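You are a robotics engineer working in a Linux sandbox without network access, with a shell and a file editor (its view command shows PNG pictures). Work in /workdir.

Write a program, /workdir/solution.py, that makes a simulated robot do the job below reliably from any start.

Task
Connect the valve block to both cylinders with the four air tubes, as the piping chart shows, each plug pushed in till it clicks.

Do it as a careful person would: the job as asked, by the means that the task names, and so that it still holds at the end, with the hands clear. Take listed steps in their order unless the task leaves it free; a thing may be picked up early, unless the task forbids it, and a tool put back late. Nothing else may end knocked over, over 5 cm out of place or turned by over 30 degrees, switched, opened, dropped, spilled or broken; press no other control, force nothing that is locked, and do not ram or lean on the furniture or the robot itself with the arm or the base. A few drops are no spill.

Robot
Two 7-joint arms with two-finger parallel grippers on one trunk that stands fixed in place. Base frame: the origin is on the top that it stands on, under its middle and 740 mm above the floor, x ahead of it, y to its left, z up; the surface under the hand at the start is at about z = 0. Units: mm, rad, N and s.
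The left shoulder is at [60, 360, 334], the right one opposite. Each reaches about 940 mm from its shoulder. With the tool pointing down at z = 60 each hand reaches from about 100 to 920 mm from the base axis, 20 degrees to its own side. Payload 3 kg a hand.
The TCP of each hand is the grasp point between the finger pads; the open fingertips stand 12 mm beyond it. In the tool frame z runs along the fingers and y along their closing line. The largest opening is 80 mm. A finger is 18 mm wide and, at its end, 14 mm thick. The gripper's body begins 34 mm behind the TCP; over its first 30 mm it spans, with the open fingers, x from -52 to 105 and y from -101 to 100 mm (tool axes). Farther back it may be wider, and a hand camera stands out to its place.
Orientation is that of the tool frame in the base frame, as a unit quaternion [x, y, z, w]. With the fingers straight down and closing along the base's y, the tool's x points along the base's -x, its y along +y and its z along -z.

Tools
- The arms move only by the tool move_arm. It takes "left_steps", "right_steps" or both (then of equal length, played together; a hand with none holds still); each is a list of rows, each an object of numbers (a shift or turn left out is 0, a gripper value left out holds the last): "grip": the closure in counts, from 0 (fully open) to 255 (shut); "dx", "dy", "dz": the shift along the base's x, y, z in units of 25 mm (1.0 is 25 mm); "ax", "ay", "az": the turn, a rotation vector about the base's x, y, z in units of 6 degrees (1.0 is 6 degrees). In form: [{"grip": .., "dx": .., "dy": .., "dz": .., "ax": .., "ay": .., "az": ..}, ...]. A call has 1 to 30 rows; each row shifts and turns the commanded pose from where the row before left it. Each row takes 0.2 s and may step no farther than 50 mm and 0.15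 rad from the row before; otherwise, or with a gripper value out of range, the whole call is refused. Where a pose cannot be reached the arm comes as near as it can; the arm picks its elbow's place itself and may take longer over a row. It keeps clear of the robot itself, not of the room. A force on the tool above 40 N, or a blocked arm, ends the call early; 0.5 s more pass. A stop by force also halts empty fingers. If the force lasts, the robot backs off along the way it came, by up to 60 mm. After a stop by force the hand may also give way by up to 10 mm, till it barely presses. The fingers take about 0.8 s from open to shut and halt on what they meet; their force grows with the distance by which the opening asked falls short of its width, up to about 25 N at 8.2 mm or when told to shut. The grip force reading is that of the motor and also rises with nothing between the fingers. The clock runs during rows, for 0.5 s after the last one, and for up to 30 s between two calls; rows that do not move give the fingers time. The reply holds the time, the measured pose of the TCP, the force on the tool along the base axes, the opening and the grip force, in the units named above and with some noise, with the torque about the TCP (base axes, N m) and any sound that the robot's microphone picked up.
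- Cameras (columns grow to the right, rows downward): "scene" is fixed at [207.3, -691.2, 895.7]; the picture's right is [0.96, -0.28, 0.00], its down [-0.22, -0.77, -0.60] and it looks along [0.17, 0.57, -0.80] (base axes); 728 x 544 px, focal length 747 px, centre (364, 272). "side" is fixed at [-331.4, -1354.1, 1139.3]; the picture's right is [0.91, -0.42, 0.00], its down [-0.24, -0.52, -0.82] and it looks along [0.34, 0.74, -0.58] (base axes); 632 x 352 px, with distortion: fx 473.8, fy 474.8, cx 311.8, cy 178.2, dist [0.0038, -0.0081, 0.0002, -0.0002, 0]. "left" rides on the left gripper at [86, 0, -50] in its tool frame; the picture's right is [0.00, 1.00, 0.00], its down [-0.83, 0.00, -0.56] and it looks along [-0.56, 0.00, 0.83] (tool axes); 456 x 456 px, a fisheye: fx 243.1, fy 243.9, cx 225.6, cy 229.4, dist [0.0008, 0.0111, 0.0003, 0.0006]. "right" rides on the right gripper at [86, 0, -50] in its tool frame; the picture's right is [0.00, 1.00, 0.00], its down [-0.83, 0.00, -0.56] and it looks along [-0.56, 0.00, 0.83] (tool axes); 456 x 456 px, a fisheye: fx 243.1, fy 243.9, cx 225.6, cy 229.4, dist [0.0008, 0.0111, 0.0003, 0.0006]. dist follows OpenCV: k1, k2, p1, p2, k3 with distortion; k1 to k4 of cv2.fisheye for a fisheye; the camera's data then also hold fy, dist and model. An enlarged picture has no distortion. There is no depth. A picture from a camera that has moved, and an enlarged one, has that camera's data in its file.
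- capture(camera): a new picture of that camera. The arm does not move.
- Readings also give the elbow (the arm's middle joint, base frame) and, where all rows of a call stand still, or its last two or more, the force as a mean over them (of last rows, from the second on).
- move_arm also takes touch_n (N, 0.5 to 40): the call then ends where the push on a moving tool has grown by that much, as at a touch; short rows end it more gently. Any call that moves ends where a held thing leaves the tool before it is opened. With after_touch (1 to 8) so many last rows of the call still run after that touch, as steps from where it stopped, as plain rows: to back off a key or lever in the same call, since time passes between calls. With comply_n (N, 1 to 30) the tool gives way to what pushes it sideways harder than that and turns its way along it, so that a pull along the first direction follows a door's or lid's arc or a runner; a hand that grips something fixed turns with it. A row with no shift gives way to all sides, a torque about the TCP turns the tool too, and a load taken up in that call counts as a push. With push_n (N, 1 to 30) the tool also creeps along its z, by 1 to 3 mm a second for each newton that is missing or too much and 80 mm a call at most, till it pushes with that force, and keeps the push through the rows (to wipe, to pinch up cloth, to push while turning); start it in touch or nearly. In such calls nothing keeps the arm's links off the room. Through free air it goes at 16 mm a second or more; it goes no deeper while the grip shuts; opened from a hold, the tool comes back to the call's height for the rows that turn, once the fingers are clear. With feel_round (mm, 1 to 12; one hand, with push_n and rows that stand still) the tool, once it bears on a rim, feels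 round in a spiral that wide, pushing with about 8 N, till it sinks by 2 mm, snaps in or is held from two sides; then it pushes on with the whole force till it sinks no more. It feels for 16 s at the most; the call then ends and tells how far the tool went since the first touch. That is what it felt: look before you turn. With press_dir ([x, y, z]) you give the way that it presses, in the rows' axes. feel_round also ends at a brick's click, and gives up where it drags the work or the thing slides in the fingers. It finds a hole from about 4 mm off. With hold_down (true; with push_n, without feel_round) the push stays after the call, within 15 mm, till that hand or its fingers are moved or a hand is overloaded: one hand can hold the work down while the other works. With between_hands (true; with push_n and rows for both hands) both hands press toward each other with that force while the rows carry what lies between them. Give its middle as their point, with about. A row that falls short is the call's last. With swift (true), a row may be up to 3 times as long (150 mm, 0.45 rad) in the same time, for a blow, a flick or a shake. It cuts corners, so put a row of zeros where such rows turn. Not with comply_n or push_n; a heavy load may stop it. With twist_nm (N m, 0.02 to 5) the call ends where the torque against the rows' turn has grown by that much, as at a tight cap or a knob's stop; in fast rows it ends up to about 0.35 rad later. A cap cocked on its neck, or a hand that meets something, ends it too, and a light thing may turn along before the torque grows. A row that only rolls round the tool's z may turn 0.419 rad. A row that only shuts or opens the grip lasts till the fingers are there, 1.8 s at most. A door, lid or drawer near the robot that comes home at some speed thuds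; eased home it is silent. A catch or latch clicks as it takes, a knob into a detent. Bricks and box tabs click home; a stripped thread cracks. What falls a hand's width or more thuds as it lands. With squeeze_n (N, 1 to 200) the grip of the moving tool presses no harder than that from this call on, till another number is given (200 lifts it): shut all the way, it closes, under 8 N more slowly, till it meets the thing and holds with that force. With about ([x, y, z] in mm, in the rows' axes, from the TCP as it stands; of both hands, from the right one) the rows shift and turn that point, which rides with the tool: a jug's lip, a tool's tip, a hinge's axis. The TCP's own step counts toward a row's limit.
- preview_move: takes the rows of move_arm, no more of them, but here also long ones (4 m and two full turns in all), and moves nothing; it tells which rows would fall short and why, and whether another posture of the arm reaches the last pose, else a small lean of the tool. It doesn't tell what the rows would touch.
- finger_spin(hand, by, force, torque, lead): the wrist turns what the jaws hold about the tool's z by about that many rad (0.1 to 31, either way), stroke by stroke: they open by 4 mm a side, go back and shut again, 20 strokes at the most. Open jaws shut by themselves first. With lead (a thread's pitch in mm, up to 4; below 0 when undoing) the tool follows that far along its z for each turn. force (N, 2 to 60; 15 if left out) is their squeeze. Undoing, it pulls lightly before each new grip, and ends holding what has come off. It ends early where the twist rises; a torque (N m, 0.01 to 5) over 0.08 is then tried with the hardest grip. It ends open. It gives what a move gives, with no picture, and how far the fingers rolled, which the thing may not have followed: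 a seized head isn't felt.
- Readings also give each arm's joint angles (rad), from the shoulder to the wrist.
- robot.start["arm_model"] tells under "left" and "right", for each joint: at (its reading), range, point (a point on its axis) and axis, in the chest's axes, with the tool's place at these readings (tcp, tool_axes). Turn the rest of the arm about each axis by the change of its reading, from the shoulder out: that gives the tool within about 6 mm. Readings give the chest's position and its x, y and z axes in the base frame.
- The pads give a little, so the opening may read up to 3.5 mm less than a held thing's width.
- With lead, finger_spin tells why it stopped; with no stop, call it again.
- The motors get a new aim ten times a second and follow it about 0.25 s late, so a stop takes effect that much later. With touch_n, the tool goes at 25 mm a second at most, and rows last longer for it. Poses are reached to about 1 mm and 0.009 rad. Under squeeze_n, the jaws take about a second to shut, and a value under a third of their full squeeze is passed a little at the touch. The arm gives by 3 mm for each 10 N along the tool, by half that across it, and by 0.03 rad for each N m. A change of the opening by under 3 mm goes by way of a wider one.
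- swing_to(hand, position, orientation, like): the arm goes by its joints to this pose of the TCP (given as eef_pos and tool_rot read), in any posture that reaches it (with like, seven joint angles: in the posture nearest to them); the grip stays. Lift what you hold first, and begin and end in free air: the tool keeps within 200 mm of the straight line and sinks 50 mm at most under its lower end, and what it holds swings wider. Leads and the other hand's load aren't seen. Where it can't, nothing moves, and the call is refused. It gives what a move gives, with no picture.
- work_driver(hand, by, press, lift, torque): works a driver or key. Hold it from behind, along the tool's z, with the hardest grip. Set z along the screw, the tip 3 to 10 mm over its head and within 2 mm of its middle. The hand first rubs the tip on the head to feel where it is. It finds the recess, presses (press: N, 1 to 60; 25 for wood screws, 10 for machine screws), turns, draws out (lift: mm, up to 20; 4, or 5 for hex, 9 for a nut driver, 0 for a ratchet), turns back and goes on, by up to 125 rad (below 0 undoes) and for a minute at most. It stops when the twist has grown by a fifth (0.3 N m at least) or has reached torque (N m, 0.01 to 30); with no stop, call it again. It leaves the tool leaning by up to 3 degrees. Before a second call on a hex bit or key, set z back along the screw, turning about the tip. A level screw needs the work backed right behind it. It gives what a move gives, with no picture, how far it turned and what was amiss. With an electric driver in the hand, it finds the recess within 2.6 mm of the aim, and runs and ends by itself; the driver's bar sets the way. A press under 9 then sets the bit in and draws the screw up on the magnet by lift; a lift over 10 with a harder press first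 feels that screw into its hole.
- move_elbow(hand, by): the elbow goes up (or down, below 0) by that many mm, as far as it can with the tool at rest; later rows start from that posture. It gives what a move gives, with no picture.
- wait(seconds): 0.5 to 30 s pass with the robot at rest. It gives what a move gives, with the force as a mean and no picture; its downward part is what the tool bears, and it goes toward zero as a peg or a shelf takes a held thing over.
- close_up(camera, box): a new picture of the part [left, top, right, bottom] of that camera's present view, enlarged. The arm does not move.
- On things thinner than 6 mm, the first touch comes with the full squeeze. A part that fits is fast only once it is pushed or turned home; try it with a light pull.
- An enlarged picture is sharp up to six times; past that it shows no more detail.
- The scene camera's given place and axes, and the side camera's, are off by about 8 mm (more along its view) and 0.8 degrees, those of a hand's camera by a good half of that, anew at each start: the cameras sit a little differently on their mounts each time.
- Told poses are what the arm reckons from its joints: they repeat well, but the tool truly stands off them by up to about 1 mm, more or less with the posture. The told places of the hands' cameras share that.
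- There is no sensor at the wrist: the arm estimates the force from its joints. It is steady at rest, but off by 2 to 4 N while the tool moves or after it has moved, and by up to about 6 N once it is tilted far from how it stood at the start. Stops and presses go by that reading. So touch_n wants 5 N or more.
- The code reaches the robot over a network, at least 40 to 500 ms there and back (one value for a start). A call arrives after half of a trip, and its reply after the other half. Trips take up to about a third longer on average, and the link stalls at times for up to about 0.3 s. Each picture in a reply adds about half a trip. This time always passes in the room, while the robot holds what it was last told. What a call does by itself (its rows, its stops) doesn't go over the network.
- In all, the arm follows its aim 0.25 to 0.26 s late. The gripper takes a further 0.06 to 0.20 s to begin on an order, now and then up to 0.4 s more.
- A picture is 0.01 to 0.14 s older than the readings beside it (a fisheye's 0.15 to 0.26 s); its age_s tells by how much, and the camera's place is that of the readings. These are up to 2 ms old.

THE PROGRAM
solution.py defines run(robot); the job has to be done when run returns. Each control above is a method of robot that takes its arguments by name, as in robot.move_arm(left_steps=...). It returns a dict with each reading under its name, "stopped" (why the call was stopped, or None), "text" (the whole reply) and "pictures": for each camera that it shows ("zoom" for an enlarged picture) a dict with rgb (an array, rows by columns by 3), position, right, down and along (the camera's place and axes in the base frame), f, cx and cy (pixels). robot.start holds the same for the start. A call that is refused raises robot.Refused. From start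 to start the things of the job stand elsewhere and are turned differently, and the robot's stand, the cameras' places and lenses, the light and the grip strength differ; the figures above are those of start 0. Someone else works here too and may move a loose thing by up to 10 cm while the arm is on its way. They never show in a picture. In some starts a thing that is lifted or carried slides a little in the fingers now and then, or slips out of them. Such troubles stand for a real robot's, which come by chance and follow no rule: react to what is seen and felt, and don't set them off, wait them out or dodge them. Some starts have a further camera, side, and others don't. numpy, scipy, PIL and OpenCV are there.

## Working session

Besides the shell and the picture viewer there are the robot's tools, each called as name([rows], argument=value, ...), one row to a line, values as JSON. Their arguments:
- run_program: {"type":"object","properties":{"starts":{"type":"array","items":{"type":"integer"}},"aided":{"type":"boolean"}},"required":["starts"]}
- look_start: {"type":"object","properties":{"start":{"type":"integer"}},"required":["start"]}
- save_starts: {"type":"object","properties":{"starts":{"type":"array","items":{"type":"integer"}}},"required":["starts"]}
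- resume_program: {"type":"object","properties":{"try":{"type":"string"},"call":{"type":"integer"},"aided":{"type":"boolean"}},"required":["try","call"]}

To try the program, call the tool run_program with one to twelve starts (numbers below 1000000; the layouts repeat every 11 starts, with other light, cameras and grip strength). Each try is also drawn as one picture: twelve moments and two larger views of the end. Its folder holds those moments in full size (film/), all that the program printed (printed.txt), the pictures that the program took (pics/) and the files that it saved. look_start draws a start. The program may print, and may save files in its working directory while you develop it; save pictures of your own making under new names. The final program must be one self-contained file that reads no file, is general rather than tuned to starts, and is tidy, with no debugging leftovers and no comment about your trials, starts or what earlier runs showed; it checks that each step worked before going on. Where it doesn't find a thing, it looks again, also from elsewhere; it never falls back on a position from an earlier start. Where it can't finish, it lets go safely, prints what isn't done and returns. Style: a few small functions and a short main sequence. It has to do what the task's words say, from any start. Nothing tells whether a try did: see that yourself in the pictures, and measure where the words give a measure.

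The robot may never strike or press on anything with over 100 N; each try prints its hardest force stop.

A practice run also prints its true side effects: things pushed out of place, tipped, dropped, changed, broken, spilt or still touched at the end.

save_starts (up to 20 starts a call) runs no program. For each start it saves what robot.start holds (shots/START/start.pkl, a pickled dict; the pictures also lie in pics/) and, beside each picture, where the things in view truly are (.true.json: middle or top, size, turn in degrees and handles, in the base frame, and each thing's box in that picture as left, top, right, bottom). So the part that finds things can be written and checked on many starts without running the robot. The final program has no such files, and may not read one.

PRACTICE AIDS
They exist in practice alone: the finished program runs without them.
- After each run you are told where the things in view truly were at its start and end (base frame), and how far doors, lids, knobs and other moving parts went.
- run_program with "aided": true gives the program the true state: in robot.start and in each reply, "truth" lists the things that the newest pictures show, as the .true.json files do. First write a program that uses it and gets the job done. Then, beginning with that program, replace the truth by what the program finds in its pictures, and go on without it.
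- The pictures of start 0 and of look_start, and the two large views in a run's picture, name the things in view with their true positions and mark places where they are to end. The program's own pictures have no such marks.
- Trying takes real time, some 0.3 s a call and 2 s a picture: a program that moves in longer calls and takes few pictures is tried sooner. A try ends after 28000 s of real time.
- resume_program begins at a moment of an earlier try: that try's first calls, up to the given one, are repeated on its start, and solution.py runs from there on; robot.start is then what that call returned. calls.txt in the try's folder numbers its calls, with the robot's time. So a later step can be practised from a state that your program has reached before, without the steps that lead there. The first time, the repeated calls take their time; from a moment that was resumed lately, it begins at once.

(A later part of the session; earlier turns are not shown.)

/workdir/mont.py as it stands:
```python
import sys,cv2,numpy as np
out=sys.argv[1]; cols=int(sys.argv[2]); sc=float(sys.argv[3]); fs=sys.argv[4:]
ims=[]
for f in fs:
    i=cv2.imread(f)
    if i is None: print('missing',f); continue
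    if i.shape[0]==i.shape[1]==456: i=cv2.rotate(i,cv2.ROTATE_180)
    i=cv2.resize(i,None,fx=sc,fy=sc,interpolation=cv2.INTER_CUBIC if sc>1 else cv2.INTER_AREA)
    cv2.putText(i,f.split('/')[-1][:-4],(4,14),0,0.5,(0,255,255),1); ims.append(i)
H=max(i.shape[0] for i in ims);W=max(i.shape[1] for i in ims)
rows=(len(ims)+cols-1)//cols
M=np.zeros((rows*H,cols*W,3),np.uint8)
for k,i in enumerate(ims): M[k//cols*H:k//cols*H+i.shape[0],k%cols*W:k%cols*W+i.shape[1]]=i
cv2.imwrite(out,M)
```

View /workdir/v/Es_114.png

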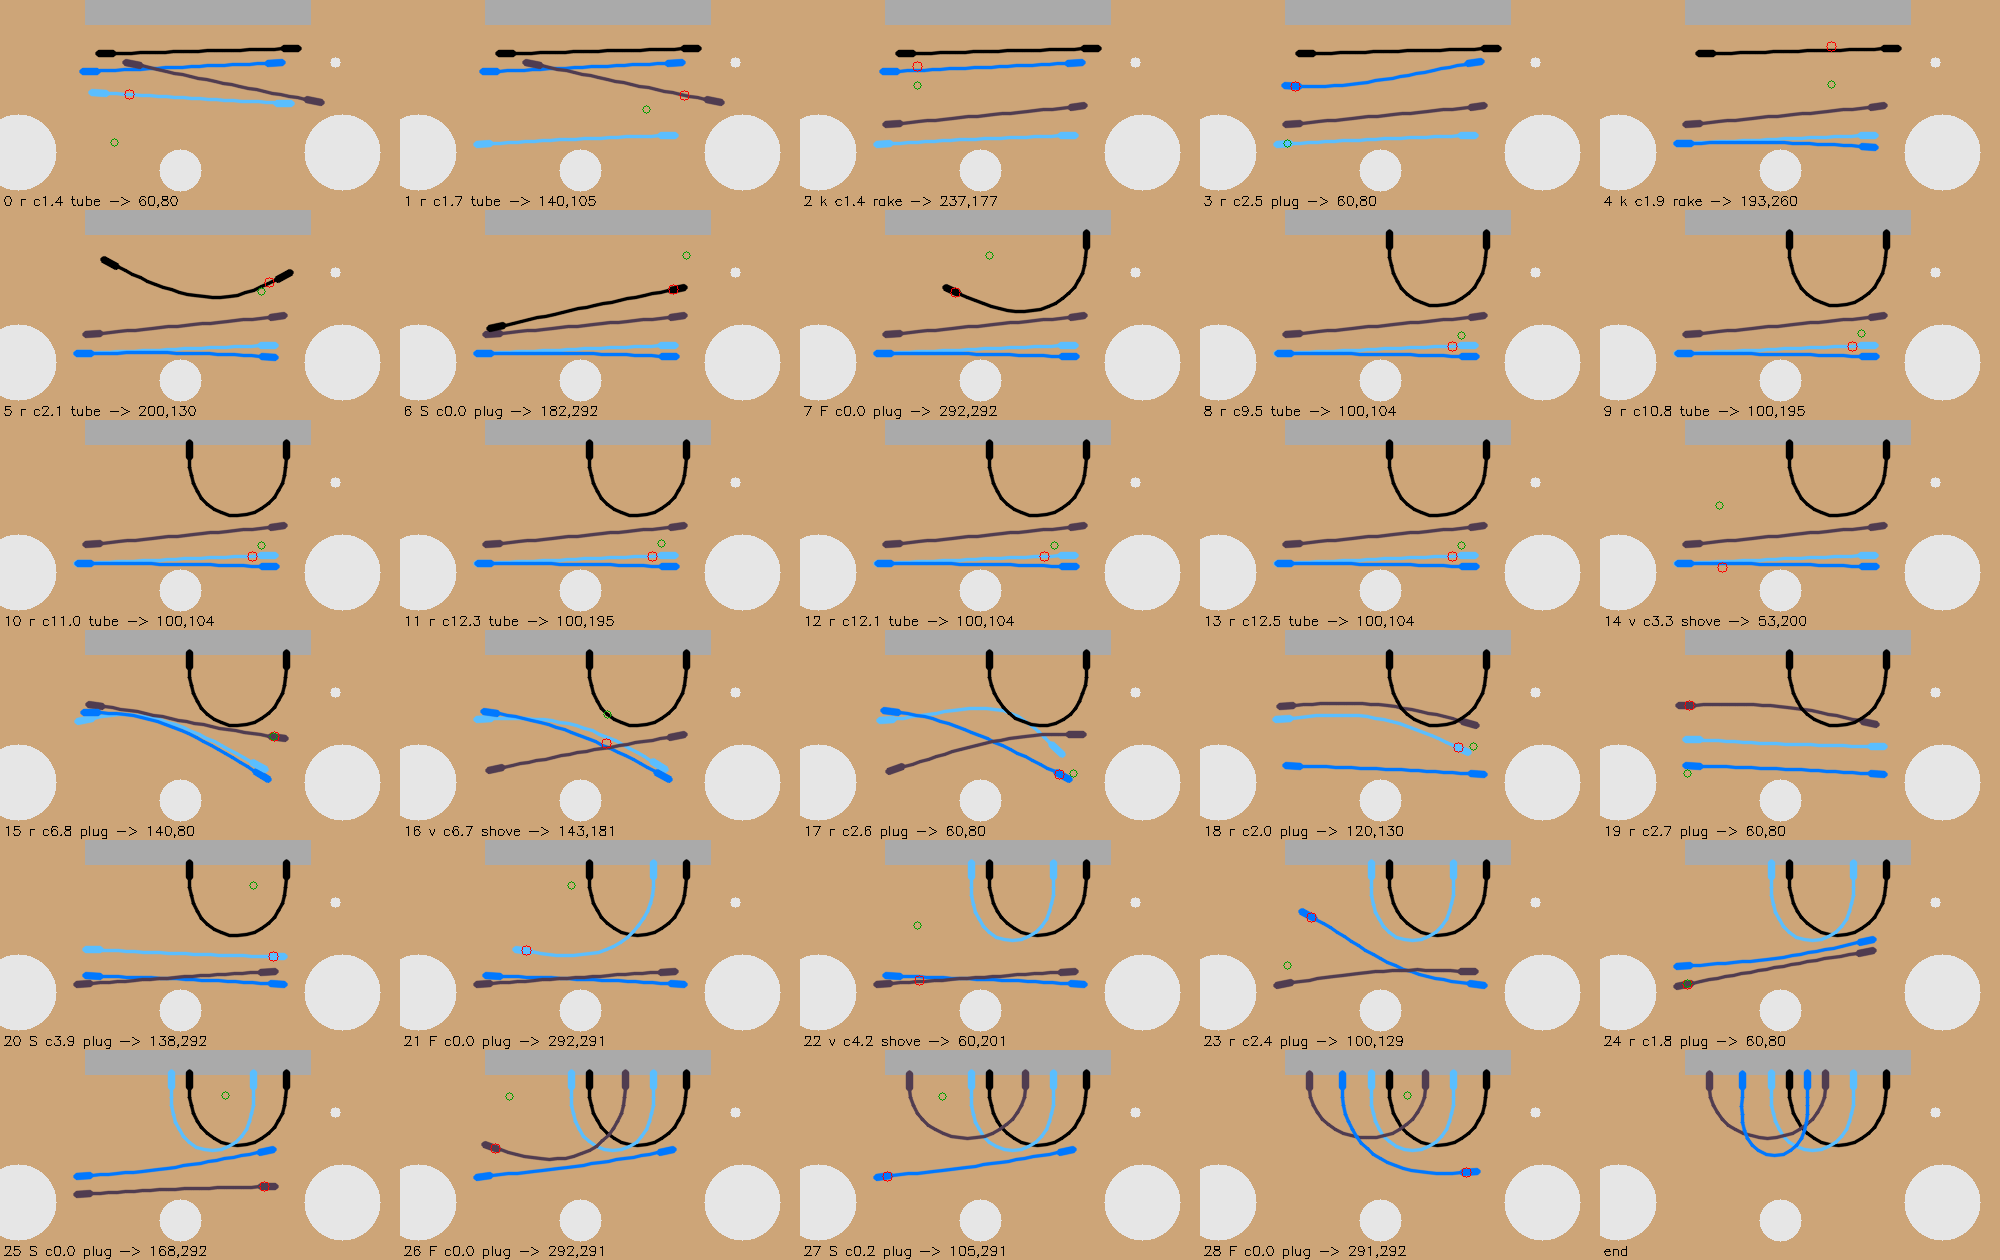

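run_program(starts=[20000,20001,20002,20003,20004,20005,20006,20007,20008,20009,20010,20012])

```text
start 20000: the program ran to its end; ended at 951 s after 386 calls; force stops 0; side effects: none; picture: runs/033_start20000/film.png
truly, at the start (base frame, mm): blue air tube middle [145.0, -24.0, 7.0]; blue tube plug middle [195.0, 176.0, 7.0], turned -155.0 degrees; blue tube plug middle [59.0, -210.0, 7.0], turned 52.0 degrees; black air tube middle [125.0, 21.0, 4.0]; black tube plug middle [98.0, 226.0, 7.0], turned -96.0 degrees; black tube plug middle [153.0, -184.0, 7.0], turned -90.0 degrees; blue air tube middle [293.0, 8.0, 4.0]; blue tube plug middle [285.0, 215.0, 7.0], turned -85.0 degrees; blue tube plug middle [292.0, -199.0, 7.0], turned -68.0 degrees; black air tube middle [235.0, -81.0, 4.0]; black tube plug middle [273.0, 122.0, 7.0], turned -98.0 degrees; black tube plug middle [189.0, -283.0, 7.0], turned -81.0 degrees; piping chart middle [533.0, 9.0, 133.0], turned -89.0 degrees; leaflet middle [529.0, -445.0, 133.0], turned -90.0 degrees; fuse carton middle [500.0, 310.0, 23.0], turned -85.0 degrees; shim carton middle [595.0, 315.0, 23.0], turned -93.0 degrees
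truly, at the end (base frame, mm): blue air tube middle [214.0, -72.0, 33.0]; blue tube plug middle [317.0, 20.0, 45.0], turned -103.0 degrees; blue tube plug middle [317.0, -164.0, 45.0], turned -81.0 degrees; black air tube middle [226.0, 28.0, 40.0]; black tube plug middle [317.0, 156.0, 45.0], turned 90.0 degrees; black tube plug middle [317.0, -100.0, 45.0], turned 85.0 degrees; blue air tube middle [209.0, 11.0, 44.0]; blue tube plug middle [317.0, 84.0, 45.0], turned 76.0 degrees; blue tube plug middle [317.0, -60.0, 45.0], turned 92.0 degrees; black air tube middle [219.0, -128.0, 33.0]; black tube plug middle [317.0, -20.0, 45.0], turned -90.0 degrees; black tube plug middle [317.0, -236.0, 45.0], turned -91.0 degrees
All four tubes are connected.

start 20001: the program ran to its end; ended at 1572 s after 610 calls; force stops 0; side effects: none; picture: runs/033_start20001/film.png
truly, at the start (base frame, mm): blue air tube middle [64.0, -32.0, 4.0]; blue tube plug middle [86.0, 174.0, 7.0], turned -94.0 degrees; blue tube plug middle [34.0, -237.0, 7.0], turned -76.0 degrees; black air tube middle [215.0, -41.0, 4.0]; black tube plug middle [207.0, 166.0, 7.0], turned -67.0 degrees; black tube plug middle [214.0, -248.0, 7.0], turned -79.0 degrees; blue air tube middle [214.0, -251.0, 8.0]; blue tube plug middle [98.0, -84.0, 7.0], turned 134.0 degrees; blue tube plug middle [282.0, -444.0, 7.0], turned 28.0 degrees; black air tube middle [288.0, -102.0, 6.0]; black tube plug middle [260.0, 104.0, 7.0], turned -174.0 degrees; black tube plug middle [304.0, -308.0, 7.0], turned 3.0 degrees; piping chart middle [545.0, -95.0, 133.0], turned -88.0 degrees; filter bowl middle [200.0, -550.0, 111.0], turned -90.0 degrees; baffle nut middle [200.0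, -550.0, 106.0], turned -90.0 degrees; bowl guard middle [200.0, -550.0, 97.0], turned -90.0 degrees
truly, at the end (base frame, mm): blue air tube middle [214.0, -173.0, 38.0]; blue tube plug middle [317.0, -80.0, 45.0], turned -89.0 degrees; blue tube plug middle [317.0, -264.0, 45.0], turned -106.0 degrees; black air tube middle [226.0, -71.0, 43.0]; black tube plug middle [317.0, 56.0, 45.0], turned -89.0 degrees; black tube plug middle [317.0, -200.0, 45.0], turned -112.0 degrees; blue air tube middle [209.0, -89.0, 46.0]; blue tube plug middle [317.0, -16.0, 45.0], turned -90.0 degrees; blue tube plug middle [317.0, -160.0, 45.0], turned -94.0 degrees; black air tube middle [218.0, -228.0, 37.0]; black tube plug middle [317.0, -120.0, 45.0], turned -90.0 degrees; black tube plug middle [317.0, -336.0, 45.0], turned -143.0 degrees
All four tubes are connected.

start 20002: the program ran to its end; ended at 935 s after 415 calls; force stops 0; side effects: none; picture: runs/033_start20002/film.png
truly, at the start (base frame, mm): blue air tube middle [235.0, -139.0, 4.0]; blue tube plug middle [280.0, 63.0, 7.0], turned -61.0 degrees; blue tube plug middle [171.0, -336.0, 7.0], turned -94.0 degrees; black air tube middle [99.0, -67.0, 4.0]; black tube plug middle [53.0, 135.0, 7.0], turned -75.0 degrees; black tube plug middle [138.0, -270.0, 7.0], turned -57.0 degrees; blue air tube middle [174.0, -19.0, 4.0]; blue tube plug middle [153.0, 187.0, 7.0], turned -86.0 degrees; blue tube plug middle [184.0, -225.0, 7.0], turned -81.0 degrees; black air tube middle [221.0, -73.0, 9.0]; black tube plug middle [228.0, 134.0, 7.0], turned 172.0 degrees; black tube plug middle [247.0, -277.0, 7.0], turned 14.0 degrees; leaflet middle [529.0, -445.0, 133.0],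 turned -90.0 degrees; piping chart middle [526.0, 14.0, 133.0], turned -90.0 degrees; filter bowl middle [200.0, -450.0, 111.0], turned -90.0 degrees; fuse carton middle [500.0, 310.0, 23.0], turned -85.0 degrees
truly, at the end (base frame, mm): blue air tube middle [209.0, 11.0, 45.0]; blue tube plug middle [317.0, 84.0, 45.0], turned 89.0 degrees; blue tube plug middle [317.0, -60.0, 45.0], turned 92.0 degrees; black air tube middle [227.0, 28.0, 42.0]; black tube plug middle [317.0, 156.0, 45.0], turned -89.0 degrees; black tube plug middle [317.0, -100.0, 45.0], turned -91.0 degrees; blue air tube middle [214.0, -71.0, 35.0]; blue tube plug middle [317.0, 20.0, 45.0], turned 93.0 degrees; blue tube plug middle [317.0, -164.0, 45.0], turned -71.0 degrees; black air tube middle [218.0, -128.0, 36.0]; black tube plug middle [317.0, -20.0, 45.0], turned -89.0 degrees; black tube plug middle [317.0, -236.0, 45.0], turned -118.0 degrees
All four tubes are connected.

start 20003: the program ran to its end; ended at 827 s after 332 calls; force stops 0; side effects: none; picture: runs/033_start20003/film.png
truly, at the start (base frame, mm): blue air tube middle [41.0, -34.0, 4.0]; blue tube plug middle [69.0, 171.0, 7.0], turned -95.0 degrees; blue tube plug middle [4.0, -238.0, 7.0], turned -78.0 degrees; black air tube middle [140.0, -64.0, 4.0]; black tube plug middle [131.0, 143.0, 7.0], turned -85.0 degrees; black tube plug middle [141.0, -271.0, 7.0], turned -68.0 degrees; blue air tube middle [278.0, -137.0, 6.0]; blue tube plug middle [283.0, 70.0, 7.0], turned 174.0 degrees; blue tube plug middle [273.0, -344.0, 7.0], turned -1.0 degrees; black air tube middle [238.0, -71.0, 4.0]; black tube plug middle [245.0, 136.0, 7.0], turned -89.0 degrees; black tube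 plug middle [223.0, -277.0, 7.0], turned -72.0 degrees; leaflet middle [529.0, -445.0, 133.0], turned -90.0 degrees; piping chart middle [522.0, 6.0, 133.0], turned -92.0 degrees; fuse carton middle [500.0, 310.0, 23.0], turned -85.0 degrees; shim carton middle [595.0, 315.0, 23.0], turned -93.0 degrees
truly, at the end (base frame, mm): blue air tube middle [40.0, -34.0, 4.0]; blue tube plug middle [67.0, 172.0, 7.0], turned -88.0 degrees; blue tube plug middle [4.0, -238.0, 7.0], turned -94.0 degrees; black air tube middle [199.0, 30.0, 19.0]; black tube plug middle [317.0, 156.0, 45.0], turned -98.0 degrees; black tube plug middle [189.0, -166.0, 7.0], turned -9.0 degrees; blue air tube middle [217.0, -70.0, 36.0]; blue tube plug middle [317.0, 20.0, 45.0], turned -90.0 degrees; blue tube plug middle [317.0, -164.0, 45.0], turned -90.0 degrees; black air tube middle [219.0, -129.0, 33.0]; black tube plug middle [317.0, -20.0, 45.0], turned -90.0 degrees; black tube plug middle [317.0, -236.0, 45.0], turned -91.0 degrees
Not done: no plug in CLAMP OUT, 2A, 2B

start 20004: the program ran to its end; ended at 1298 s after 466 calls; force stops 0; side effects: none; picture: runs/033_start20004/film.png
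truly, at the start (base frame, mm): blue air tube middle [182.0, -218.0, 4.0]; blue tube plug middle [156.0, -13.0, 7.0], turned -80.0 degrees; blue tube plug middle [200.0, -424.0, 7.0], turned -63.0 degrees; black air tube middle [120.0, -51.0, 4.0]; black tube plug middle [84.0, 152.0, 7.0], turned -77.0 degrees; black tube plug middle [148.0, -257.0, 7.0], turned -60.0 degrees; blue air tube middle [174.0, -29.0, 4.0]; blue tube plug middle [127.0, 173.0, 7.0], turned -74.0 degrees; blue tube plug middle [213.0, -232.0, 7.0], turned -57.0 degrees; black air tube middle [259.0, -172.0, 4.0]; black tube plug middle [274.0, 34.0, 7.0], turned -92.0 degrees; black tube plug middle [236.0, -378.0, 7.0], turned -74.0 degrees; leaflet middle [529.0, -545.0, 133.0], turned -90.0 degrees; piping chart middle [544.0, -100.0, 133.0], turned -90.0 degrees; filter bowl middle [200.0, -550.0, 111.0], turned -90.0 degrees; baffle nut middle [200.0, -550.0, 106.0], turned -90.0 degrees
truly, at the end (base frame, mm): blue air tube middle [210.0, -90.0, 40.0]; blue tube plug middle [317.0, -16.0, 45.0], turned -90.0 degrees; blue tube plug middle [317.0, -160.0, 45.0], turned -90.0 degrees; black air tube middle [227.0, -72.0, 38.0]; black tube plug middle [317.0, 56.0, 45.0], turned -106.0 degrees; black tube plug middle [317.0, -200.0, 45.0], turned -65.0 degrees; blue air tube middle [213.0, -171.0, 37.0]; blue tube plug middle [317.0, -80.0, 45.0], turned 88.0 degrees; blue tube plug middle [317.0, -264.0, 45.0], turned 90.0 degrees; black air tube middle [219.0, -228.0, 34.0]; black tube plug middle [317.0, -120.0, 45.0], turned 91.0 degrees; black tube plug middle [317.0, -336.0, 45.0], turned 87.0 degrees
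All four tubes are connected.

start 20005: the program ran to its end; ended at 943 s after 360 calls; force stops 0; side effects: none; picture: runs/033_start20005/film.png
truly, at the start (base frame, mm): blue air tube middle [83.0, 38.0, 4.0]; blue tube plug middle [133.0, 239.0, 7.0], turned -102.0 degrees; blue tube plug middle [24.0, -161.0, 7.0], turned -84.0 degrees; black air tube middle [207.0, 64.0, 4.0]; black tube plug middle [206.0, 271.0, 7.0], turned -108.0 degrees; black tube plug middle [232.0, -141.0, 7.0], turned -49.0 degrees; blue air tube middle [153.0, -47.0, 4.0]; blue tube plug middle [151.0, 160.0, 7.0], turned -78.0 degrees; blue tube plug middle [150.0, -254.0, 7.0], turned -71.0 degrees; black air tube middle [306.0, 65.0, 4.0]; black tube plug middle [318.0, 272.0, 7.0], turned -98.0 degrees; black tube plug middle [290.0, -141.0, 7.0], turned -90.0 degrees; leaflet middle [529.0, -445.0, 133.0], turned -90.0 degrees; piping chart middle [535.0, 15.0, 133.0], turned -88.0 degrees; filter bowl middle [200.0, -450.0, 111.0], turned -90.0 degrees; baffle nut middle [200.0, -450.0, 106.0], turned -90.0 degrees
truly, at the end (base frame, mm): blue air tube middle [209.0, 11.0, 42.0]; blue tube plug middle [317.0, 84.0, 45.0], turned -87.0 degrees; blue tube plug middle [317.0, -60.0, 45.0], turned -105.0 degrees; black air tube middle [226.0, 28.0, 41.0]; black tube plug middle [317.0, 156.0, 45.0], turned -89.0 degrees; black tube plug middle [317.0, -100.0, 45.0], turned -92.0 degrees; blue air tube middle [215.0, -72.0, 34.0]; blue tube plug middle [317.0, 20.0, 45.0], turned -90.0 degrees; blue tube plug middle [317.0, -164.0, 45.0], turned -90.0 degrees; black air tube middle [219.0, -127.0, 31.0]; black tube plug middle [317.0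, -20.0, 45.0], turned 92.0 degrees; black tube plug middle [317.0, -236.0, 45.0], turned 43.0 degrees
All four tubes are connected.

start 20006: the program ran to its end; ended at 1006 s after 449 calls; force stops 0; side effects: none; picture: runs/033_start20006/film.png
truly, at the start (base frame, mm): blue air tube middle [83.0, 39.0, 4.0]; blue tube plug middle [89.0, 246.0, 7.0], turned -89.0 degrees; blue tube plug middle [70.0, -167.0, 7.0], turned -72.0 degrees; black air tube middle [131.0, -58.0, 4.0]; black tube plug middle [119.0, 149.0, 7.0], turned -84.0 degrees; black tube plug middle [135.0, -265.0, 7.0], turned -67.0 degrees; blue air tube middle [295.0, -142.0, 4.0]; blue tube plug middle [283.0, 64.0, 7.0], turned -84.0 degrees; blue tube plug middle [299.0, -349.0, 7.0], turned -67.0 degrees; black air tube middle [254.0, 33.0, 4.0]; black tube plug middle [238.0, 240.0, 7.0], turned -83.0 degrees; black tube plug middle [262.0, -174.0, 7.0], turned -66.0 degrees; piping chart middle [531.0, 24.0, 133.0], turned -94.0 degrees; leaflet middle [529.0, -445.0, 133.0], turned -90.0 degrees; fuse carton middle [500.0, 310.0, 23.0], turned -85.0 degrees; shim carton middle [595.0, 315.0, 23.0], turned -93.0 degrees
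truly, at the end (base frame, mm): blue air tube middle [213.0, -72.0, 39.0]; blue tube plug middle [317.0, 20.0, 45.0], turned 90.0 degrees; blue tube plug middle [317.0, -164.0, 45.0], turned 90.0 degrees; black air tube middle [227.0, 28.0, 42.0]; black tube plug middle [317.0, 156.0, 45.0], turned -90.0 degrees; black tube plug middle [317.0, -100.0, 45.0], turned -91.0 degrees; blue air tube middle [209.0, 11.0, 46.0]; blue tube plug middle [317.0, 84.0, 45.0], turned 90.0 degrees; blue tube plug middle [317.0, -60.0, 45.0], turned 91.0 degrees; black air tube middle [218.0, -128.0, 36.0]; black tube plug middle [317.0, -20.0, 45.0], turned -89.0 degrees; black tube plug middle [317.0, -236.0, 45.0], turned 106.0 degrees
All four tubes are connected.

start 20007: the program ran to its end; ended at 1097 s after 481 calls; force stops 0; side effects: none; picture: runs/033_start20007/film.png
truly, at the start (base frame, mm): blue air tube middle [191.0, 54.0, 4.0]; blue tube plug middle [175.0, 259.0, 7.0], turned -125.0 degrees; blue tube plug middle [244.0, -146.0, 7.0], turned -36.0 degrees; black air tube middle [93.0, -25.0, 4.0]; black tube plug middle [139.0, 177.0, 7.0], turned -89.0 degrees; black tube plug middle [39.0, -224.0, 7.0], turned -81.0 degrees; blue air tube middle [271.0, 56.0, 4.0]; blue tube plug middle [232.0, 260.0, 7.0], turned -81.0 degrees; blue tube plug middle [309.0, -147.0, 7.0], turned -72.0 degrees; black air tube middle [249.0, -116.0, 4.0]; black tube plug middle [215.0, 88.0, 7.0], turned -86.0 degrees; black tube plug middle [283.0, -320.0, 7.0], turned -72.0 degrees; piping chart middle [526.0, 21.0, 133.0], turned -91.0 degrees; leaflet middle [529.0, -445.0, 133.0], turned -90.0 degrees; fuse carton middle [500.0, 310.0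, 23.0], turned -85.0 degrees; shim carton middle [595.0, 315.0, 23.0], turned -93.0 degrees
truly, at the end (base frame, mm): blue air tube middle [215.0, -72.0, 33.0]; blue tube plug middle [317.0, 20.0, 45.0], turned -90.0 degrees; blue tube plug middle [317.0, -164.0, 45.0], turned -90.0 degrees; black air tube middle [227.0, 28.0, 41.0]; black tube plug middle [317.0, 156.0, 45.0], turned -89.0 degrees; black tube plug middle [317.0, -100.0, 45.0], turned -90.0 degrees; blue air tube middle [209.0, 14.0, 45.0]; blue tube plug middle [317.0, 84.0, 45.0], turned -105.0 degrees; blue tube plug middle [317.0, -60.0, 45.0], turned -92.0 degrees; black air tube middle [220.0, -129.0, 32.0]; black tube plug middle [317.0, -20.0, 45.0], turned -90.0 degrees; black tube plug middle [317.0, -236.0, 45.0], turned -90.0 degrees
All four tubes are connected.

start 20008: the program ran to its end; ended at 944 s after 379 calls; force stops 0; side effects: none; picture: runs/033_start20008/film.png
truly, at the start (base frame, mm): blue air tube middle [64.0, -13.0, 4.0]; blue tube plug middle [45.0, 194.0, 7.0], turned -85.0 degrees; blue tube plug middle [76.0, -219.0, 7.0], turned -65.0 degrees; black air tube middle [241.0, -119.0, 4.0]; black tube plug middle [274.0, 85.0, 7.0], turned -76.0 degrees; black tube plug middle [190.0, -319.0, 7.0], turned -103.0 degrees; blue air tube middle [155.0, 28.0, 4.0]; blue tube plug middle [94.0, 226.0, 7.0], turned -69.0 degrees; blue tube plug middle [206.0, -172.0, 7.0], turned -69.0 degrees; black air tube middle [219.0, -12.0, 6.0]; black tube plug middle [169.0, 188.0, 7.0], turned -97.0 degrees; black tube plug middle [302.0, -200.0, 7.0], turned 122.0 degrees; piping chart middle [537.0, 20.0, 133.0], turned -91.0 degrees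; leaflet middle [529.0, -445.0, 133.0], turned -90.0 degrees; filter bowl middle [200.0, -450.0, 111.0], turned -90.0 degrees; baffle nut middle [200.0, -450.0, 106.0], turned -90.0 degrees
truly, at the end (base frame, mm): blue air tube middle [214.0, -72.0, 36.0]; blue tube plug middle [317.0, 20.0, 45.0], turned 91.0 degrees; blue tube plug middle [317.0, -164.0, 45.0], turned -45.0 degrees; black air tube middle [218.0, -128.0, 36.0]; black tube plug middle [317.0, -20.0, 45.0], turned -89.0 degrees; black tube plug middle [317.0, -236.0, 45.0], turned -109.0 degrees; blue air tube middle [209.0, 10.0, 45.0]; blue tube plug middle [317.0, 84.0, 45.0], turned -82.0 degrees; blue tube plug middle [317.0, -60.0, 45.0], turned -104.0 degrees; black air tube middle [227.0, 28.0, 42.0]; black tube plug middle [317.0, 156.0, 45.0], turned -90.0 degrees; black tube plug middle [317.0, -100.0, 45.0], turned -91.0 degrees
All four tubes are connected.

start 20009: the program ran to its end; ended at 986 s after 415 calls; force stops 0; side effects: none; picture: runs/033_start20009/film.png
truly, at the start (base frame, mm): blue air tube middle [93.0, 3.0, 4.0]; blue tube plug middle [79.0, 210.0, 7.0], turned -83.0 degrees; blue tube plug middle [100.0, -204.0, 7.0], turned -66.0 degrees; black air tube middle [230.0, 75.0, 4.0]; black tube plug middle [158.0, 270.0, 7.0], turned -98.0 degrees; black tube plug middle [308.0, -117.0, 7.0], turned -62.0 degrees; blue air tube middle [246.0, -117.0, 7.0]; blue tube plug middle [304.0, 81.0, 7.0], turned -22.0 degrees; blue tube plug middle [200.0, -319.0, 8.0], turned 168.0 degrees; black air tube middle [271.0, -88.0, 10.0]; black tube plug middle [309.0, 115.0, 14.0], turned 66.0 degrees; black tube plug middle [218.0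, -288.0, 7.0], turned -147.0 degrees; piping chart middle [549.0, -8.0, 133.0], turned -91.0 degrees; leaflet middle [529.0, -445.0, 133.0], turned -90.0 degrees; shim carton middle [595.0, 315.0, 23.0], turned -93.0 degrees; fuse carton middle [500.0, 310.0, 23.0], turned -85.0 degrees
truly, at the end (base frame, mm): blue air tube middle [214.0, -71.0, 36.0]; blue tube plug middle [317.0, 20.0, 45.0], turned -90.0 degrees; blue tube plug middle [317.0, -164.0, 45.0], turned -90.0 degrees; black air tube middle [218.0, -128.0, 35.0]; black tube plug middle [317.0, -20.0, 45.0], turned -89.0 degrees; black tube plug middle [317.0, -236.0, 45.0], turned -97.0 degrees; blue air tube middle [209.0, 11.0, 47.0]; blue tube plug middle [317.0, 84.0, 45.0], turned 90.0 degrees; blue tube plug middle [317.0, -60.0, 45.0], turned 91.0 degrees; black air tube middle [227.0, 29.0, 42.0]; black tube plug middle [317.0, 156.0, 45.0], turned -99.0 degrees; black tube plug middle [317.0, -100.0, 45.0], turned -87.0 degrees
All four tubes are connected.

start 20010: the program ran to its end; ended at 962 s after 415 calls; force stops 0; side effects: none; picture: runs/033_start20010/film.png
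truly, at the start (base frame, mm): blue air tube middle [75.0, 53.0, 4.0]; blue tube plug middle [134.0, 252.0, 7.0], turned -104.0 degrees; blue tube plug middle [9.0, -143.0, 7.0], turned -87.0 degrees; black air tube middle [248.0, -133.0, 8.0]; black tube plug middle [291.0, 69.0, 7.0], turned 78.0 degrees; black tube plug middle [196.0, -334.0, 7.0], turned -74.0 degrees; blue air tube middle [248.0, 56.0, 6.0]; blue tube plug middle [217.0, 261.0, 7.0], turned 168.0 degrees; blue tube plug middle [272.0, -149.0, 7.0], turned -79.0 degrees; black air tube middle [244.0, -8.0, 4.0]; black tube plug middle [269.0, 198.0, 7.0], turned -88.0 degrees; black tube plug middle [212.0, -213.0, 7.0], turned -84.0 degrees; leaflet middle [529.0, -445.0, 133.0], turned -90.0 degrees; piping chart middle [547.0, 3.0, 133.0], turned -91.0 degrees; filter bowl middle [200.0, -450.0, 111.0], turned -90.0 degrees; baffle nut middle [200.0, -450.0, 106.0], turned -90.0 degrees
truly, at the end (base frame, mm): blue air tube middle [209.0, 10.0, 45.0]; blue tube plug middle [317.0, 84.0, 45.0], turned 89.0 degrees; blue tube plug middle [317.0, -60.0, 45.0], turned 92.0 degrees; black air tube middle [220.0, -128.0, 31.0]; black tube plug middle [317.0, -20.0, 45.0], turned -90.0 degrees; black tube plug middle [317.0, -236.0, 45.0], turned -90.0 degrees; blue air tube middle [215.0, -73.0, 33.0]; blue tube plug middle [317.0, 20.0, 45.0], turned -90.0 degrees; blue tube plug middle [317.0, -164.0, 45.0], turned -90.0 degrees; black air tube middle [227.0, 29.0, 39.0]; black tube plug middle [317.0, 156.0, 45.0], turned 98.0 degrees; black tube plug middle [317.0, -100.0, 45.0], turned -70.0 degrees
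All four tubes are connected.

start 20012: the program ran to its end; ended at 1193 s after 515 calls; force stops 0; side effects: none; picture: runs/033_start20012/film.png
truly, at the start (base frame, mm): blue air tube middle [64.0, -32.0, 4.0]; blue tube plug middle [86.0, 174.0, 7.0], turned -94.0 degrees; blue tube plug middle [34.0, -237.0, 7.0], turned -76.0 degrees; black air tube middle [215.0, -41.0, 4.0]; black tube plug middle [207.0, 166.0, 7.0], turned -67.0 degrees; black tube plug middle [214.0, -248.0, 7.0], turned -79.0 degrees; blue air tube middle [214.0, -251.0, 8.0]; blue tube plug middle [98.0, -84.0, 7.0], turned 134.0 degrees; blue tube plug middle [282.0, -444.0, 7.0], turned 28.0 degrees; black air tube middle [288.0, -102.0, 6.0]; black tube plug middle [260.0, 104.0, 7.0], turned -174.0 degrees; black tube plug middle [304.0, -308.0, 7.0], turned 3.0 degrees; piping chart middle [545.0, -95.0, 133.0], turned -88.0 degrees; leaflet middle [529.0, -545.0, 133.0], turned -90.0 degrees; filter bowl middle [200.0, -550.0, 111.0], turned -90.0 degrees; baffle nut middle [200.0, -550.0, 106.0], turned -90.0 degrees
truly, at the end (base frame, mm): blue air tube middle [209.0, -87.0, 47.0]; blue tube plug middle [317.0, -16.0, 45.0], turned 89.0 degrees; blue tube plug middle [317.0, -160.0, 45.0], turned 90.0 degrees; black air tube middle [220.0, -228.0, 33.0]; black tube plug middle [317.0, -120.0, 45.0], turned -90.0 degrees; black tube plug middle [317.0, -336.0, 45.0], turned -90.0 degrees; blue air tube middle [213.0, -172.0, 37.0]; blue tube plug middle [317.0, -80.0, 45.0], turned -82.0 degrees; blue tube plug middle [317.0, -264.0, 45.0], turned 99.0 degrees; black air tube middle [226.0, -73.0, 43.0]; black tube plug middle [317.0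, 56.0, 45.0], turned -82.0 degrees; black tube plug middle [317.0, -200.0, 45.0], turned -91.0 degrees
All four tubes are connected.
```

```bash
cd /workdir && cp -r src dev/src33; cat v/ep_s.txt; sed 's/  */ /g' runs/033_start20003/log.txt | cut -c1-230 | tail -42; ls runs/033_start20003 | grep jpg | tr '\n' ' '
```

```text
s 101 L2 ok 15 rrkrSFSvvrFSFSF 173s cpu 8
s 104 L5 ok 31 rrkrrSFrSFvvvvkkvvvkkvrSrrvbFSF 265s cpu 28
s 114 L4 ok 29 rrkrkrSFxxxxxxvrvr!rrSFvrrSFSF 214s cpu 26
s 108 L9 ok 18 rrrrSFSFvrS!vFkkrSF 152s cpu 7
s 102 L3 ok 16 rkrrSFSFrvrSFrSF 123s cpu 7
s 116 L6 ok 18 rkrkrrSvFrSFvSFrSF 157s cpu 14
s 120 L10 ok 14 rrkrSFSFvkSFSF 85s cpu 9
s 119 L9 ok 19 krvrkSFr!vvrrSFrSFSF 178s cpu 16
s 121 L0 ok 13 rrrSFSFrSFrSF 205s cpu 7
s 122 L1 ok 16 rrkrSFxxxSrFSFSF 347s cpu 13
s 123 L2 ok 15 rkrvrSFSFrrSFSF 412s cpu 8
s 124 L3 ok 18 r!krkkrSFvrrSFSFrSF 336s cpu 16
s 126 L5 ok 11 rkSFSFurSFSF 248s cpu 5
s 125 L4 ok 14 rrS!rrvFSFvS!FSF 370s cpu 7
s 128 L7 ok 14 rkr!rSFSvFrSFSF 249s cpu 8
s 127 L6 ok 20 krkkrSFvvrrSFvrSFrSF 314s cpu 15
 100.6 RELAY 3 c1.6 tube 2 [187, 92, 16, 106, 20] -> (100,196,86) (79,-175,-93)
 159.4 #3 r blu (6,-216,-98) (63,150,83) | blu (274,-326,-91) (283,47,81) | bla (141,-250,-89) (131,121,93) | bla (74,-171,-97) (99,198,89)
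 159.4 SLIDE 1 c1.3 rake -2 [303, 64, 16, 180, -38] -> (276,-329,-75) (175,49,101)
 197.2 #4 r blu (63,150,83) (7,-216,-97) | blu (270,-317,-76) (180,40,101) | bla (141,-250,-89) (131,118,93) | bla (74,-171,-97) (99,197,88)
 197.2 RELAY 1 c2.6 tube 6 [193, -5, 16, 105, 20] -> (100,196,90) (104,-175,-89)
 238.6 move_arm heard None stop row 2 (right hand): the arm was blocked (arm near the robot's body); the commanded pose i [101.2 146.1 110.3] {}
 240.4 move_arm heard None stop row 6 (right hand): the arm was blocked (arm near the robot's body); the commanded pose i [100.9 146.2 99.9] {'touch_n': 8}
 264.7 #5 r blu (63,150,82) (7,-216,-97) | bla (141,-250,-90) (131,119,91) | bla (74,-171,-99) (98,188,87) | blu (116,-172,-89) (86,198,102)
 281.4 START 2 c1.1 plug 0 [73, -183, 16, -99, 20] SI -> (195,51,66)
 325.8 press snap [ -19.7 -196.2 54.9] [-14.4 2.7 0.9] op 14.7 
 333.9 press None [ -44.1 -197.7 54.4] [-22.8 3.1 2.7] op 5.1 
 347.0 #6 l blu (7,-217,-98) (62,150,83) | bla (141,-249,-90) (131,117,93) | blu (129,199,87) (118,-172,-94) | bla (156,34,79) SI
 363.1 SLIDE 3 c1.5 shove -4 [143, 65, 16, 2, -38] -> (197,36,74)
 379.3 #7 r blu (63,150,82) (7,-216,-98) | bla (141,-250,-89) (127,121,86) | blu (118,-172,-95) (127,198,85) | bla (192,30,67) SI
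 379.3 FINISH 3 c0.0 plug 0 [197, 41, 16, 68, 20] 1B ->
 414.6 press snap [-20.5 20.2 55. ] [-19.1 -0.3 4.5] op 12.9 
 422.4 press None [-45.8 21. 53.2] [-8.4 0. 1.3] op 5.4 touch
 433.3 #8 r blu (63,150,82) (8,-216,-98) | bla (141,-250,-90) (127,121,84) | blu (127,198,84) (118,-172,-95) | bla 1B SI
 448.8 RELAY 2 c2.1 tube 8 [120, -109, 13, -87, 0] -> (60,-196,-96) (104,173,83)
 496.2 #9 l blu (7,-217,-98) (62,149,82) | bla (141,-250,-89) (130,119,93) | bla SI 1B | blu (58,-195,-100) (118,170,83)
 496.2 START 3 c0.2 plug 0 [57, -207, 16, -101, 20] SO -> (194,123,67)
 547.7 press None [ -19.1 -124.1 54.3] [-12.7 2.6 1.7] op 14.7 
 556.0 press snap [ -45. -125.1 54. ] [-4.2 1.3 1.1] op 5.4 touch
 567.4 #10 l blu (62,149,83) (7,-217,-98) | bla (141,-249,-90) (130,118,91) | bla SI 1B | blu (195,115,70) SO
 584.9 FINISH 3 c0.0 plug 0 [199, 127, 16, 71, 20] 1A ->
 613.9 press snap [-16.3 60.3 53.4] [-13.9 -1. 0.4] op 13.2 
 622.3 press None [-47.4 61.2 54.1] [-11.9 -1.3 0.6] op 5.4 touch
 632.5 #11 r blu (7,-216,-97) (63,149,83) | bla (141,-250,-90) (131,121,90) | bla 1B SI | blu 1A SO
 632.5 START 1 c1.0 plug 0 [132, 133, 16, 90, 20] CI -> (104,-118,-93)
 683.2 press snap [-17.4 196.2 53.6] [-9.7 0. -3.8] op 14.7 
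 691.9 press None [-47.4 197.5 54.6] [-10.3 -1.8 0.9] op 5.1 touch
 705.0 #12 r blu (63,149,83) (7,-216,-97) | bla 1B SI | blu 1A SO | bla (73,-97,-105) CI
 722.1 SLIDE 3 c4.3 shove 3 [71, -72, 16, -2, -38] -> (196,-101,-84)
 741.4 #13 l blu (62,149,84) (7,-217,-99) | bla SI 1B | bla (195,-124,-65) CI | blu 1A SO
 741.4 SLIDE 2 c8.5 shove 11 [158, -37, 16, -2, -38] -> (235,-126,-62)
 764.2 #14 l blu (62,149,83) (7,-217,-99) | bla SI 1B | bla (183,-113,-77) CI | blu 1A SO
 764.2 SLIDE 2 c7.2 shove 11 [166, -28, 16, -2, -38] -> (222,-116,-71)
 788.0 #15 l blu (62,149,83) (7,-217,-98) | bla 1B SI | bla (180,-145,-69) CI | blu 1A SO
 797.2 #16 l 70 blu (7,-217,-97) (62,148,83) | bla 1B SI | bla (179,-146,-71) CI | blu SO 1A
 807.4 #17 l -70 blu (7,-216,-100) (61,150,84) | bla 1B SI | bla (179,-142,-68) CI | blu SO 1A
 816.2 #18 l 1 blu (62,150,83) (7,-216,-98) | bla SI 1B | bla (180,-144,-69) CI | blu 1A SO
 826.7 END plugged 5 real 1381 cpu 141
a02.jpg a04.jpg a05.jpg a07.jpg a08.jpg a09.jpg a10.jpg a11.jpg m01.jpg m02.jpg m03.jpg m04.jpg m05.jpg m06.jpg m07.jpg m08.jpg m09.jpg m10.jpg m11.jpg m12.jpg m13.jpg m14.jpg m15.jpg m16.jpg m17.jpg m18.jpg 
```

```bash
cd /workdir && python mont.py v/s.png 2 0.9 runs/033_start20003/m1{1,2,3,4,5,8}.jpg; for n in 11 12 13 15; do echo "--- $n"; python dev/t_state.py 033_start20003 $n 6 | cut -c1-170; done
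```

```text
--- 11
blue [(7, -217, -97), (63, 150, 83)] 
black [(142, -250, -90), (132, 121, 90)] 
black ['STOPPER IN', '1B'] 
blue ['STOPPER OUT', '1A'] 
1.0 1 plug 0 [132. 133.  16.  90.  20.] own 0.0 all 0.0 m 39 [(105, -119, -93), 'CLAMP IN'] 5
        then 1.2 3 plug 0 [ 104. -130.   16.  -94.   20.] own 0.1 all 1.2 m 21 ['CLAMP IN', '2B'] 5
1.3 1 shove -2 [115. 137.  16.   2. -38.] own 0.0 all 0.0 m 23 [(142, -252, -100), (200, 123, 79)] 0
        then 5.7 1 plug 0 [202. 134.  13.  79.   0.] own 0.0 all 4.6 m 72 [(105, -119, -93), 'CLAMP IN'] 5
1.3 1 shove 1 [117. 112.  16.   2. -38.] own 0.0 all 0.0 m 45 [(142, -252, -100), (200, 123, 79)] 0
        then 5.7 1 plug 0 [202. 134.  13.  79.   0.] own 0.0 all 4.6 m 72 [(105, -119, -93), 'CLAMP IN'] 5
1.3 1 shove 3 [123.  96.  16.   2. -38.] own 0.0 all 0.0 m 62 [(142, -252, -100), (199, 123, 79)] 0
        then 5.7 1 plug 0 [201. 134.  13.  79.   0.] own 0.0 all 4.6 m 72 [(105, -119, -93), 'CLAMP IN'] 5
1.5 1 shove -4 [115. 153.  16.   2. -38.] own 0.2 all 0.2 m 10 [(142, -252, -100), (198, 123, 79)] 0
        then 5.7 1 plug 0 [201. 134.  13.  79.   0.] own 0.0 all 4.6 m 72 [(105, -119, -93), 'CLAMP IN'] 5
1.6 1 plug 0 [132. 133.  16.  90.  20.] own 0.0 all 0.0 m 39 [(100, 196, 86), (80, -175, -93)] 0
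        then 0.7 3 plug 0 [  79. -187.   16.  -93.   20.] own 0.7 all 0.7 m 27 [(138, 184, 83), '2B'] 5
best 1.0 1 plug 0 [132. 133.  16.  90.  20.] own 0.0 all 0.0 m 39 [(105, -119, -93), 'CLAMP IN'] 5
--- 12
blue [(63, 150, 83), (7, -217, -97)] 
black ['STOPPER IN', '1B'] 
blue ['STOPPER OUT', '1A'] 
black [(74, -98, -105), 'CLAMP IN'] 
3.5 0 shove 5 [ 49. 110.  16.   2. -38.] own 0.0 all 0.0 m 24 [(206, 156, 63), (6, -219, -118)] -1
        then 50.4 3 shove 1 [ 59. -88.  16.  -2. -38.] own 0.0 all 0.4 m 24 ['CLAMP IN', '2B'] 6
3.7 0 shove 3 [ 51. 126.  16.   2. -38.] own 0.2 all 0.2 m 8 [(205, 156, 64), (6, -219, -118)] -1
        then 50.5 3 shove 1 [ 59. -88.  16.  -2. -38.] own 0.0 all 0.5 m 24 ['CLAMP IN', '2B'] 6
4.3 3 shove 3 [ 71. -72.  16.  -2. -38.] own 0.0 all 0.0 m 21 [(197, -101, -84), 'CLAMP IN'] 0
        then 25.5 3 plug 0 [ 198. -113.   16.  -85.   20.] own 0.0 all 25.5 m 73 ['CLAMP IN', '2B'] 5
4.4 3 shove 1 [ 58. -88.  16.  -2. -38.] own 0.0 all 0.1 m 24 [(203, -102, -83), 'CLAMP IN'] 0
        then 23.1 3 plug 0 [ 204. -113.   16.  -84.   20.] own 0.0 all 23.1 m 79 ['CLAMP IN', '2B'] 5
4.4 3 shove -2 [  51. -113.   16.   -2.  -38.] own 0.0 all 0.1 m 21 [(207, -102, -83), 'CLAMP IN'] 0
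        then 22.7 3 plug 0 [ 208. -113.   13.  -83.    0.] own 0.0 all 21.2 m 97 [(105, -119, -93), 'CLAMP IN'] 0
4.7 3 shove -4 [  50. -128.   16.   -2.  -38.] own 0.3 all 0.4 m 6 [(212, -102, -82), 'CLAMP IN'] 0
        then 21.4 3 plug 0 [ 213. -113.   13.  -82.    0.] own 1.2 all 19.9 m 100 [(105, -119, -93), 'CLAMP IN'] 0
best 4.3 3 shove 3 [ 71. -72.  16.  -2. -38.] own 0.0 all 0.0 m 21 [(197, -101, -84), 'CLAMP IN'] 0
--- 13
blue [(62, 150, 84), (7, -218, -99)] 
black ['1B', 'STOPPER IN'] 
black [(195, -124, -65), 'CLAMP IN'] 
blue ['STOPPER OUT', '1A'] 
3.4 0 plug 0 [ 63. 161.  13.  84.   0.] own 0.2 all 0.2 m 9 [(160, 196, 81), (105, -172, -98)] 0
        then 29.1 1 plug 0 [ 200. -134.   16.  -66.   20.] own 0.0 all 29.1 m 74 ['CLAMP IN', '2B'] 5
3.7 0 shove 3 [ 50. 126.  16.   2. -38.] own 0.2 all 0.2 m 8 [(203, 156, 64), (7, -219, -118)] -1
        then 29.1 2 plug 0 [ 200. -136.   16.  -67.   20.] own 0.0 all 29.1 m 74 ['CLAMP IN', '2B'] 6
3.9 0 plug 0 [ 63. 161.  13.  84.   0.] own 0.2 all 0.2 m 9 [(160, 196, 77), (80, -167, -102)] 0
        then 29.1 1 plug 0 [ 200. -134.   16.  -66.   20.] own 0.0 all 29.1 m 74 ['CLAMP IN', '2B'] 5
4.0 0 plug 0 [ 63. 161.  13.  84.   0.] own 0.2 all 0.2 m 9 [(200, 196, 71), (80, -156, -108)] -1
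        then 29.5 1 plug 0 [ 200. -134.   16.  -66.   20.] own 0.0 all 29.5 m 74 ['CLAMP IN', '2B'] 6
4.8 0 shove 1 [ 49. 142.  16.   2. -38.] own 3.5 all 3.5 m -7 [(201, 156, 64), (7, -219, -118)] -1
        then 29.1 2 plug 0 [ 200. -134.   16.  -66.   20.] own 0.0 all 29.1 m 74 ['CLAMP IN', '2B'] 6
5.2 0 plug 0 [ 63. 161.  13.  84.   0.] own 0.2 all 0.2 m 9 [(200, 196, 75), (105, -164, -104)] -1
        then 29.9 1 plug 0 [ 200. -134.   16.  -66.   20.] own 0.0 all 29.9 m 74 ['CLAMP IN', '2B'] 6
best 8.5 2 shove 11 [158. -37.  16.  -2. -38.] own 0.0 all 3.8 m 84 [(235, -127, -62), 'CLAMP IN'] 0
--- 15
blue [(62, 150, 83), (8, -217, -98)] 
black ['STOPPER IN', '1B'] 
black [(181, -145, -69), 'CLAMP IN'] 
blue ['STOPPER OUT', '1A'] 
1.5 0 shove 3 [ 51. 126.  16.   2. -38.] own 0.2 all 0.2 m 8 [(203, 156, 64), (7, -219, -116)] -1
        then 29.1 2 plug 0 [ 185. -156.   16.  -70.   20.] own 0.0 all 29.1 m 56 ['CLAMP IN', '2B'] 6
2.7 0 plug 0 [ 64. 161.  13.  84.   0.] own 0.2 all 0.2 m 8 [(200, 196, 71), (80, -156, -108)] -1
        then 29.1 1 plug 0 [ 185. -156.   16.  -70.   20.] own 0.0 all 29.1 m 56 ['CLAMP IN', '2B'] 6
2.8 0 plug 0 [ 64. 161.  13.  84.   0.] own 0.2 all 0.2 m 8 [(200, 196, 75), (105, -164, -104)] -1
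        then 29.3 1 plug 0 [ 185. -156.   16.  -70.   20.] own 0.0 all 29.3 m 56 ['CLAMP IN', '2B'] 6
3.4 0 plug 0 [ 64. 161.  13.  84.   0.] own 0.2 all 0.2 m 8 [(160, 196, 81), (105, -172, -98)] 0
        then 29.1 1 plug 0 [ 185. -156.   16.  -70.   20.] own 0.0 all 29.1 m 56 ['CLAMP IN', '2B'] 5
3.6 0 plug 0 [ 64. 161.  13.  84.   0.] own 0.2 all 0.2 m 8 [(160, 196, 85), (130, -175, -94)] 0
        then 29.9 1 plug 0 [ 185. -156.   16.  -70.   20.] own 0.0 all 29.9 m 56 ['CLAMP IN', '2B'] 5
4.9 0 shove 1 [ 49. 142.  16.   2. -38.] own 3.6 all 3.6 m -7 [(202, 156, 64), (7, -219, -116)] -1
        then 29.1 2 plug 0 [ 185. -156.   16.  -70.   20.] own 0.0 all 29.1 m 56 ['CLAMP IN', '2B'] 6
best None
```

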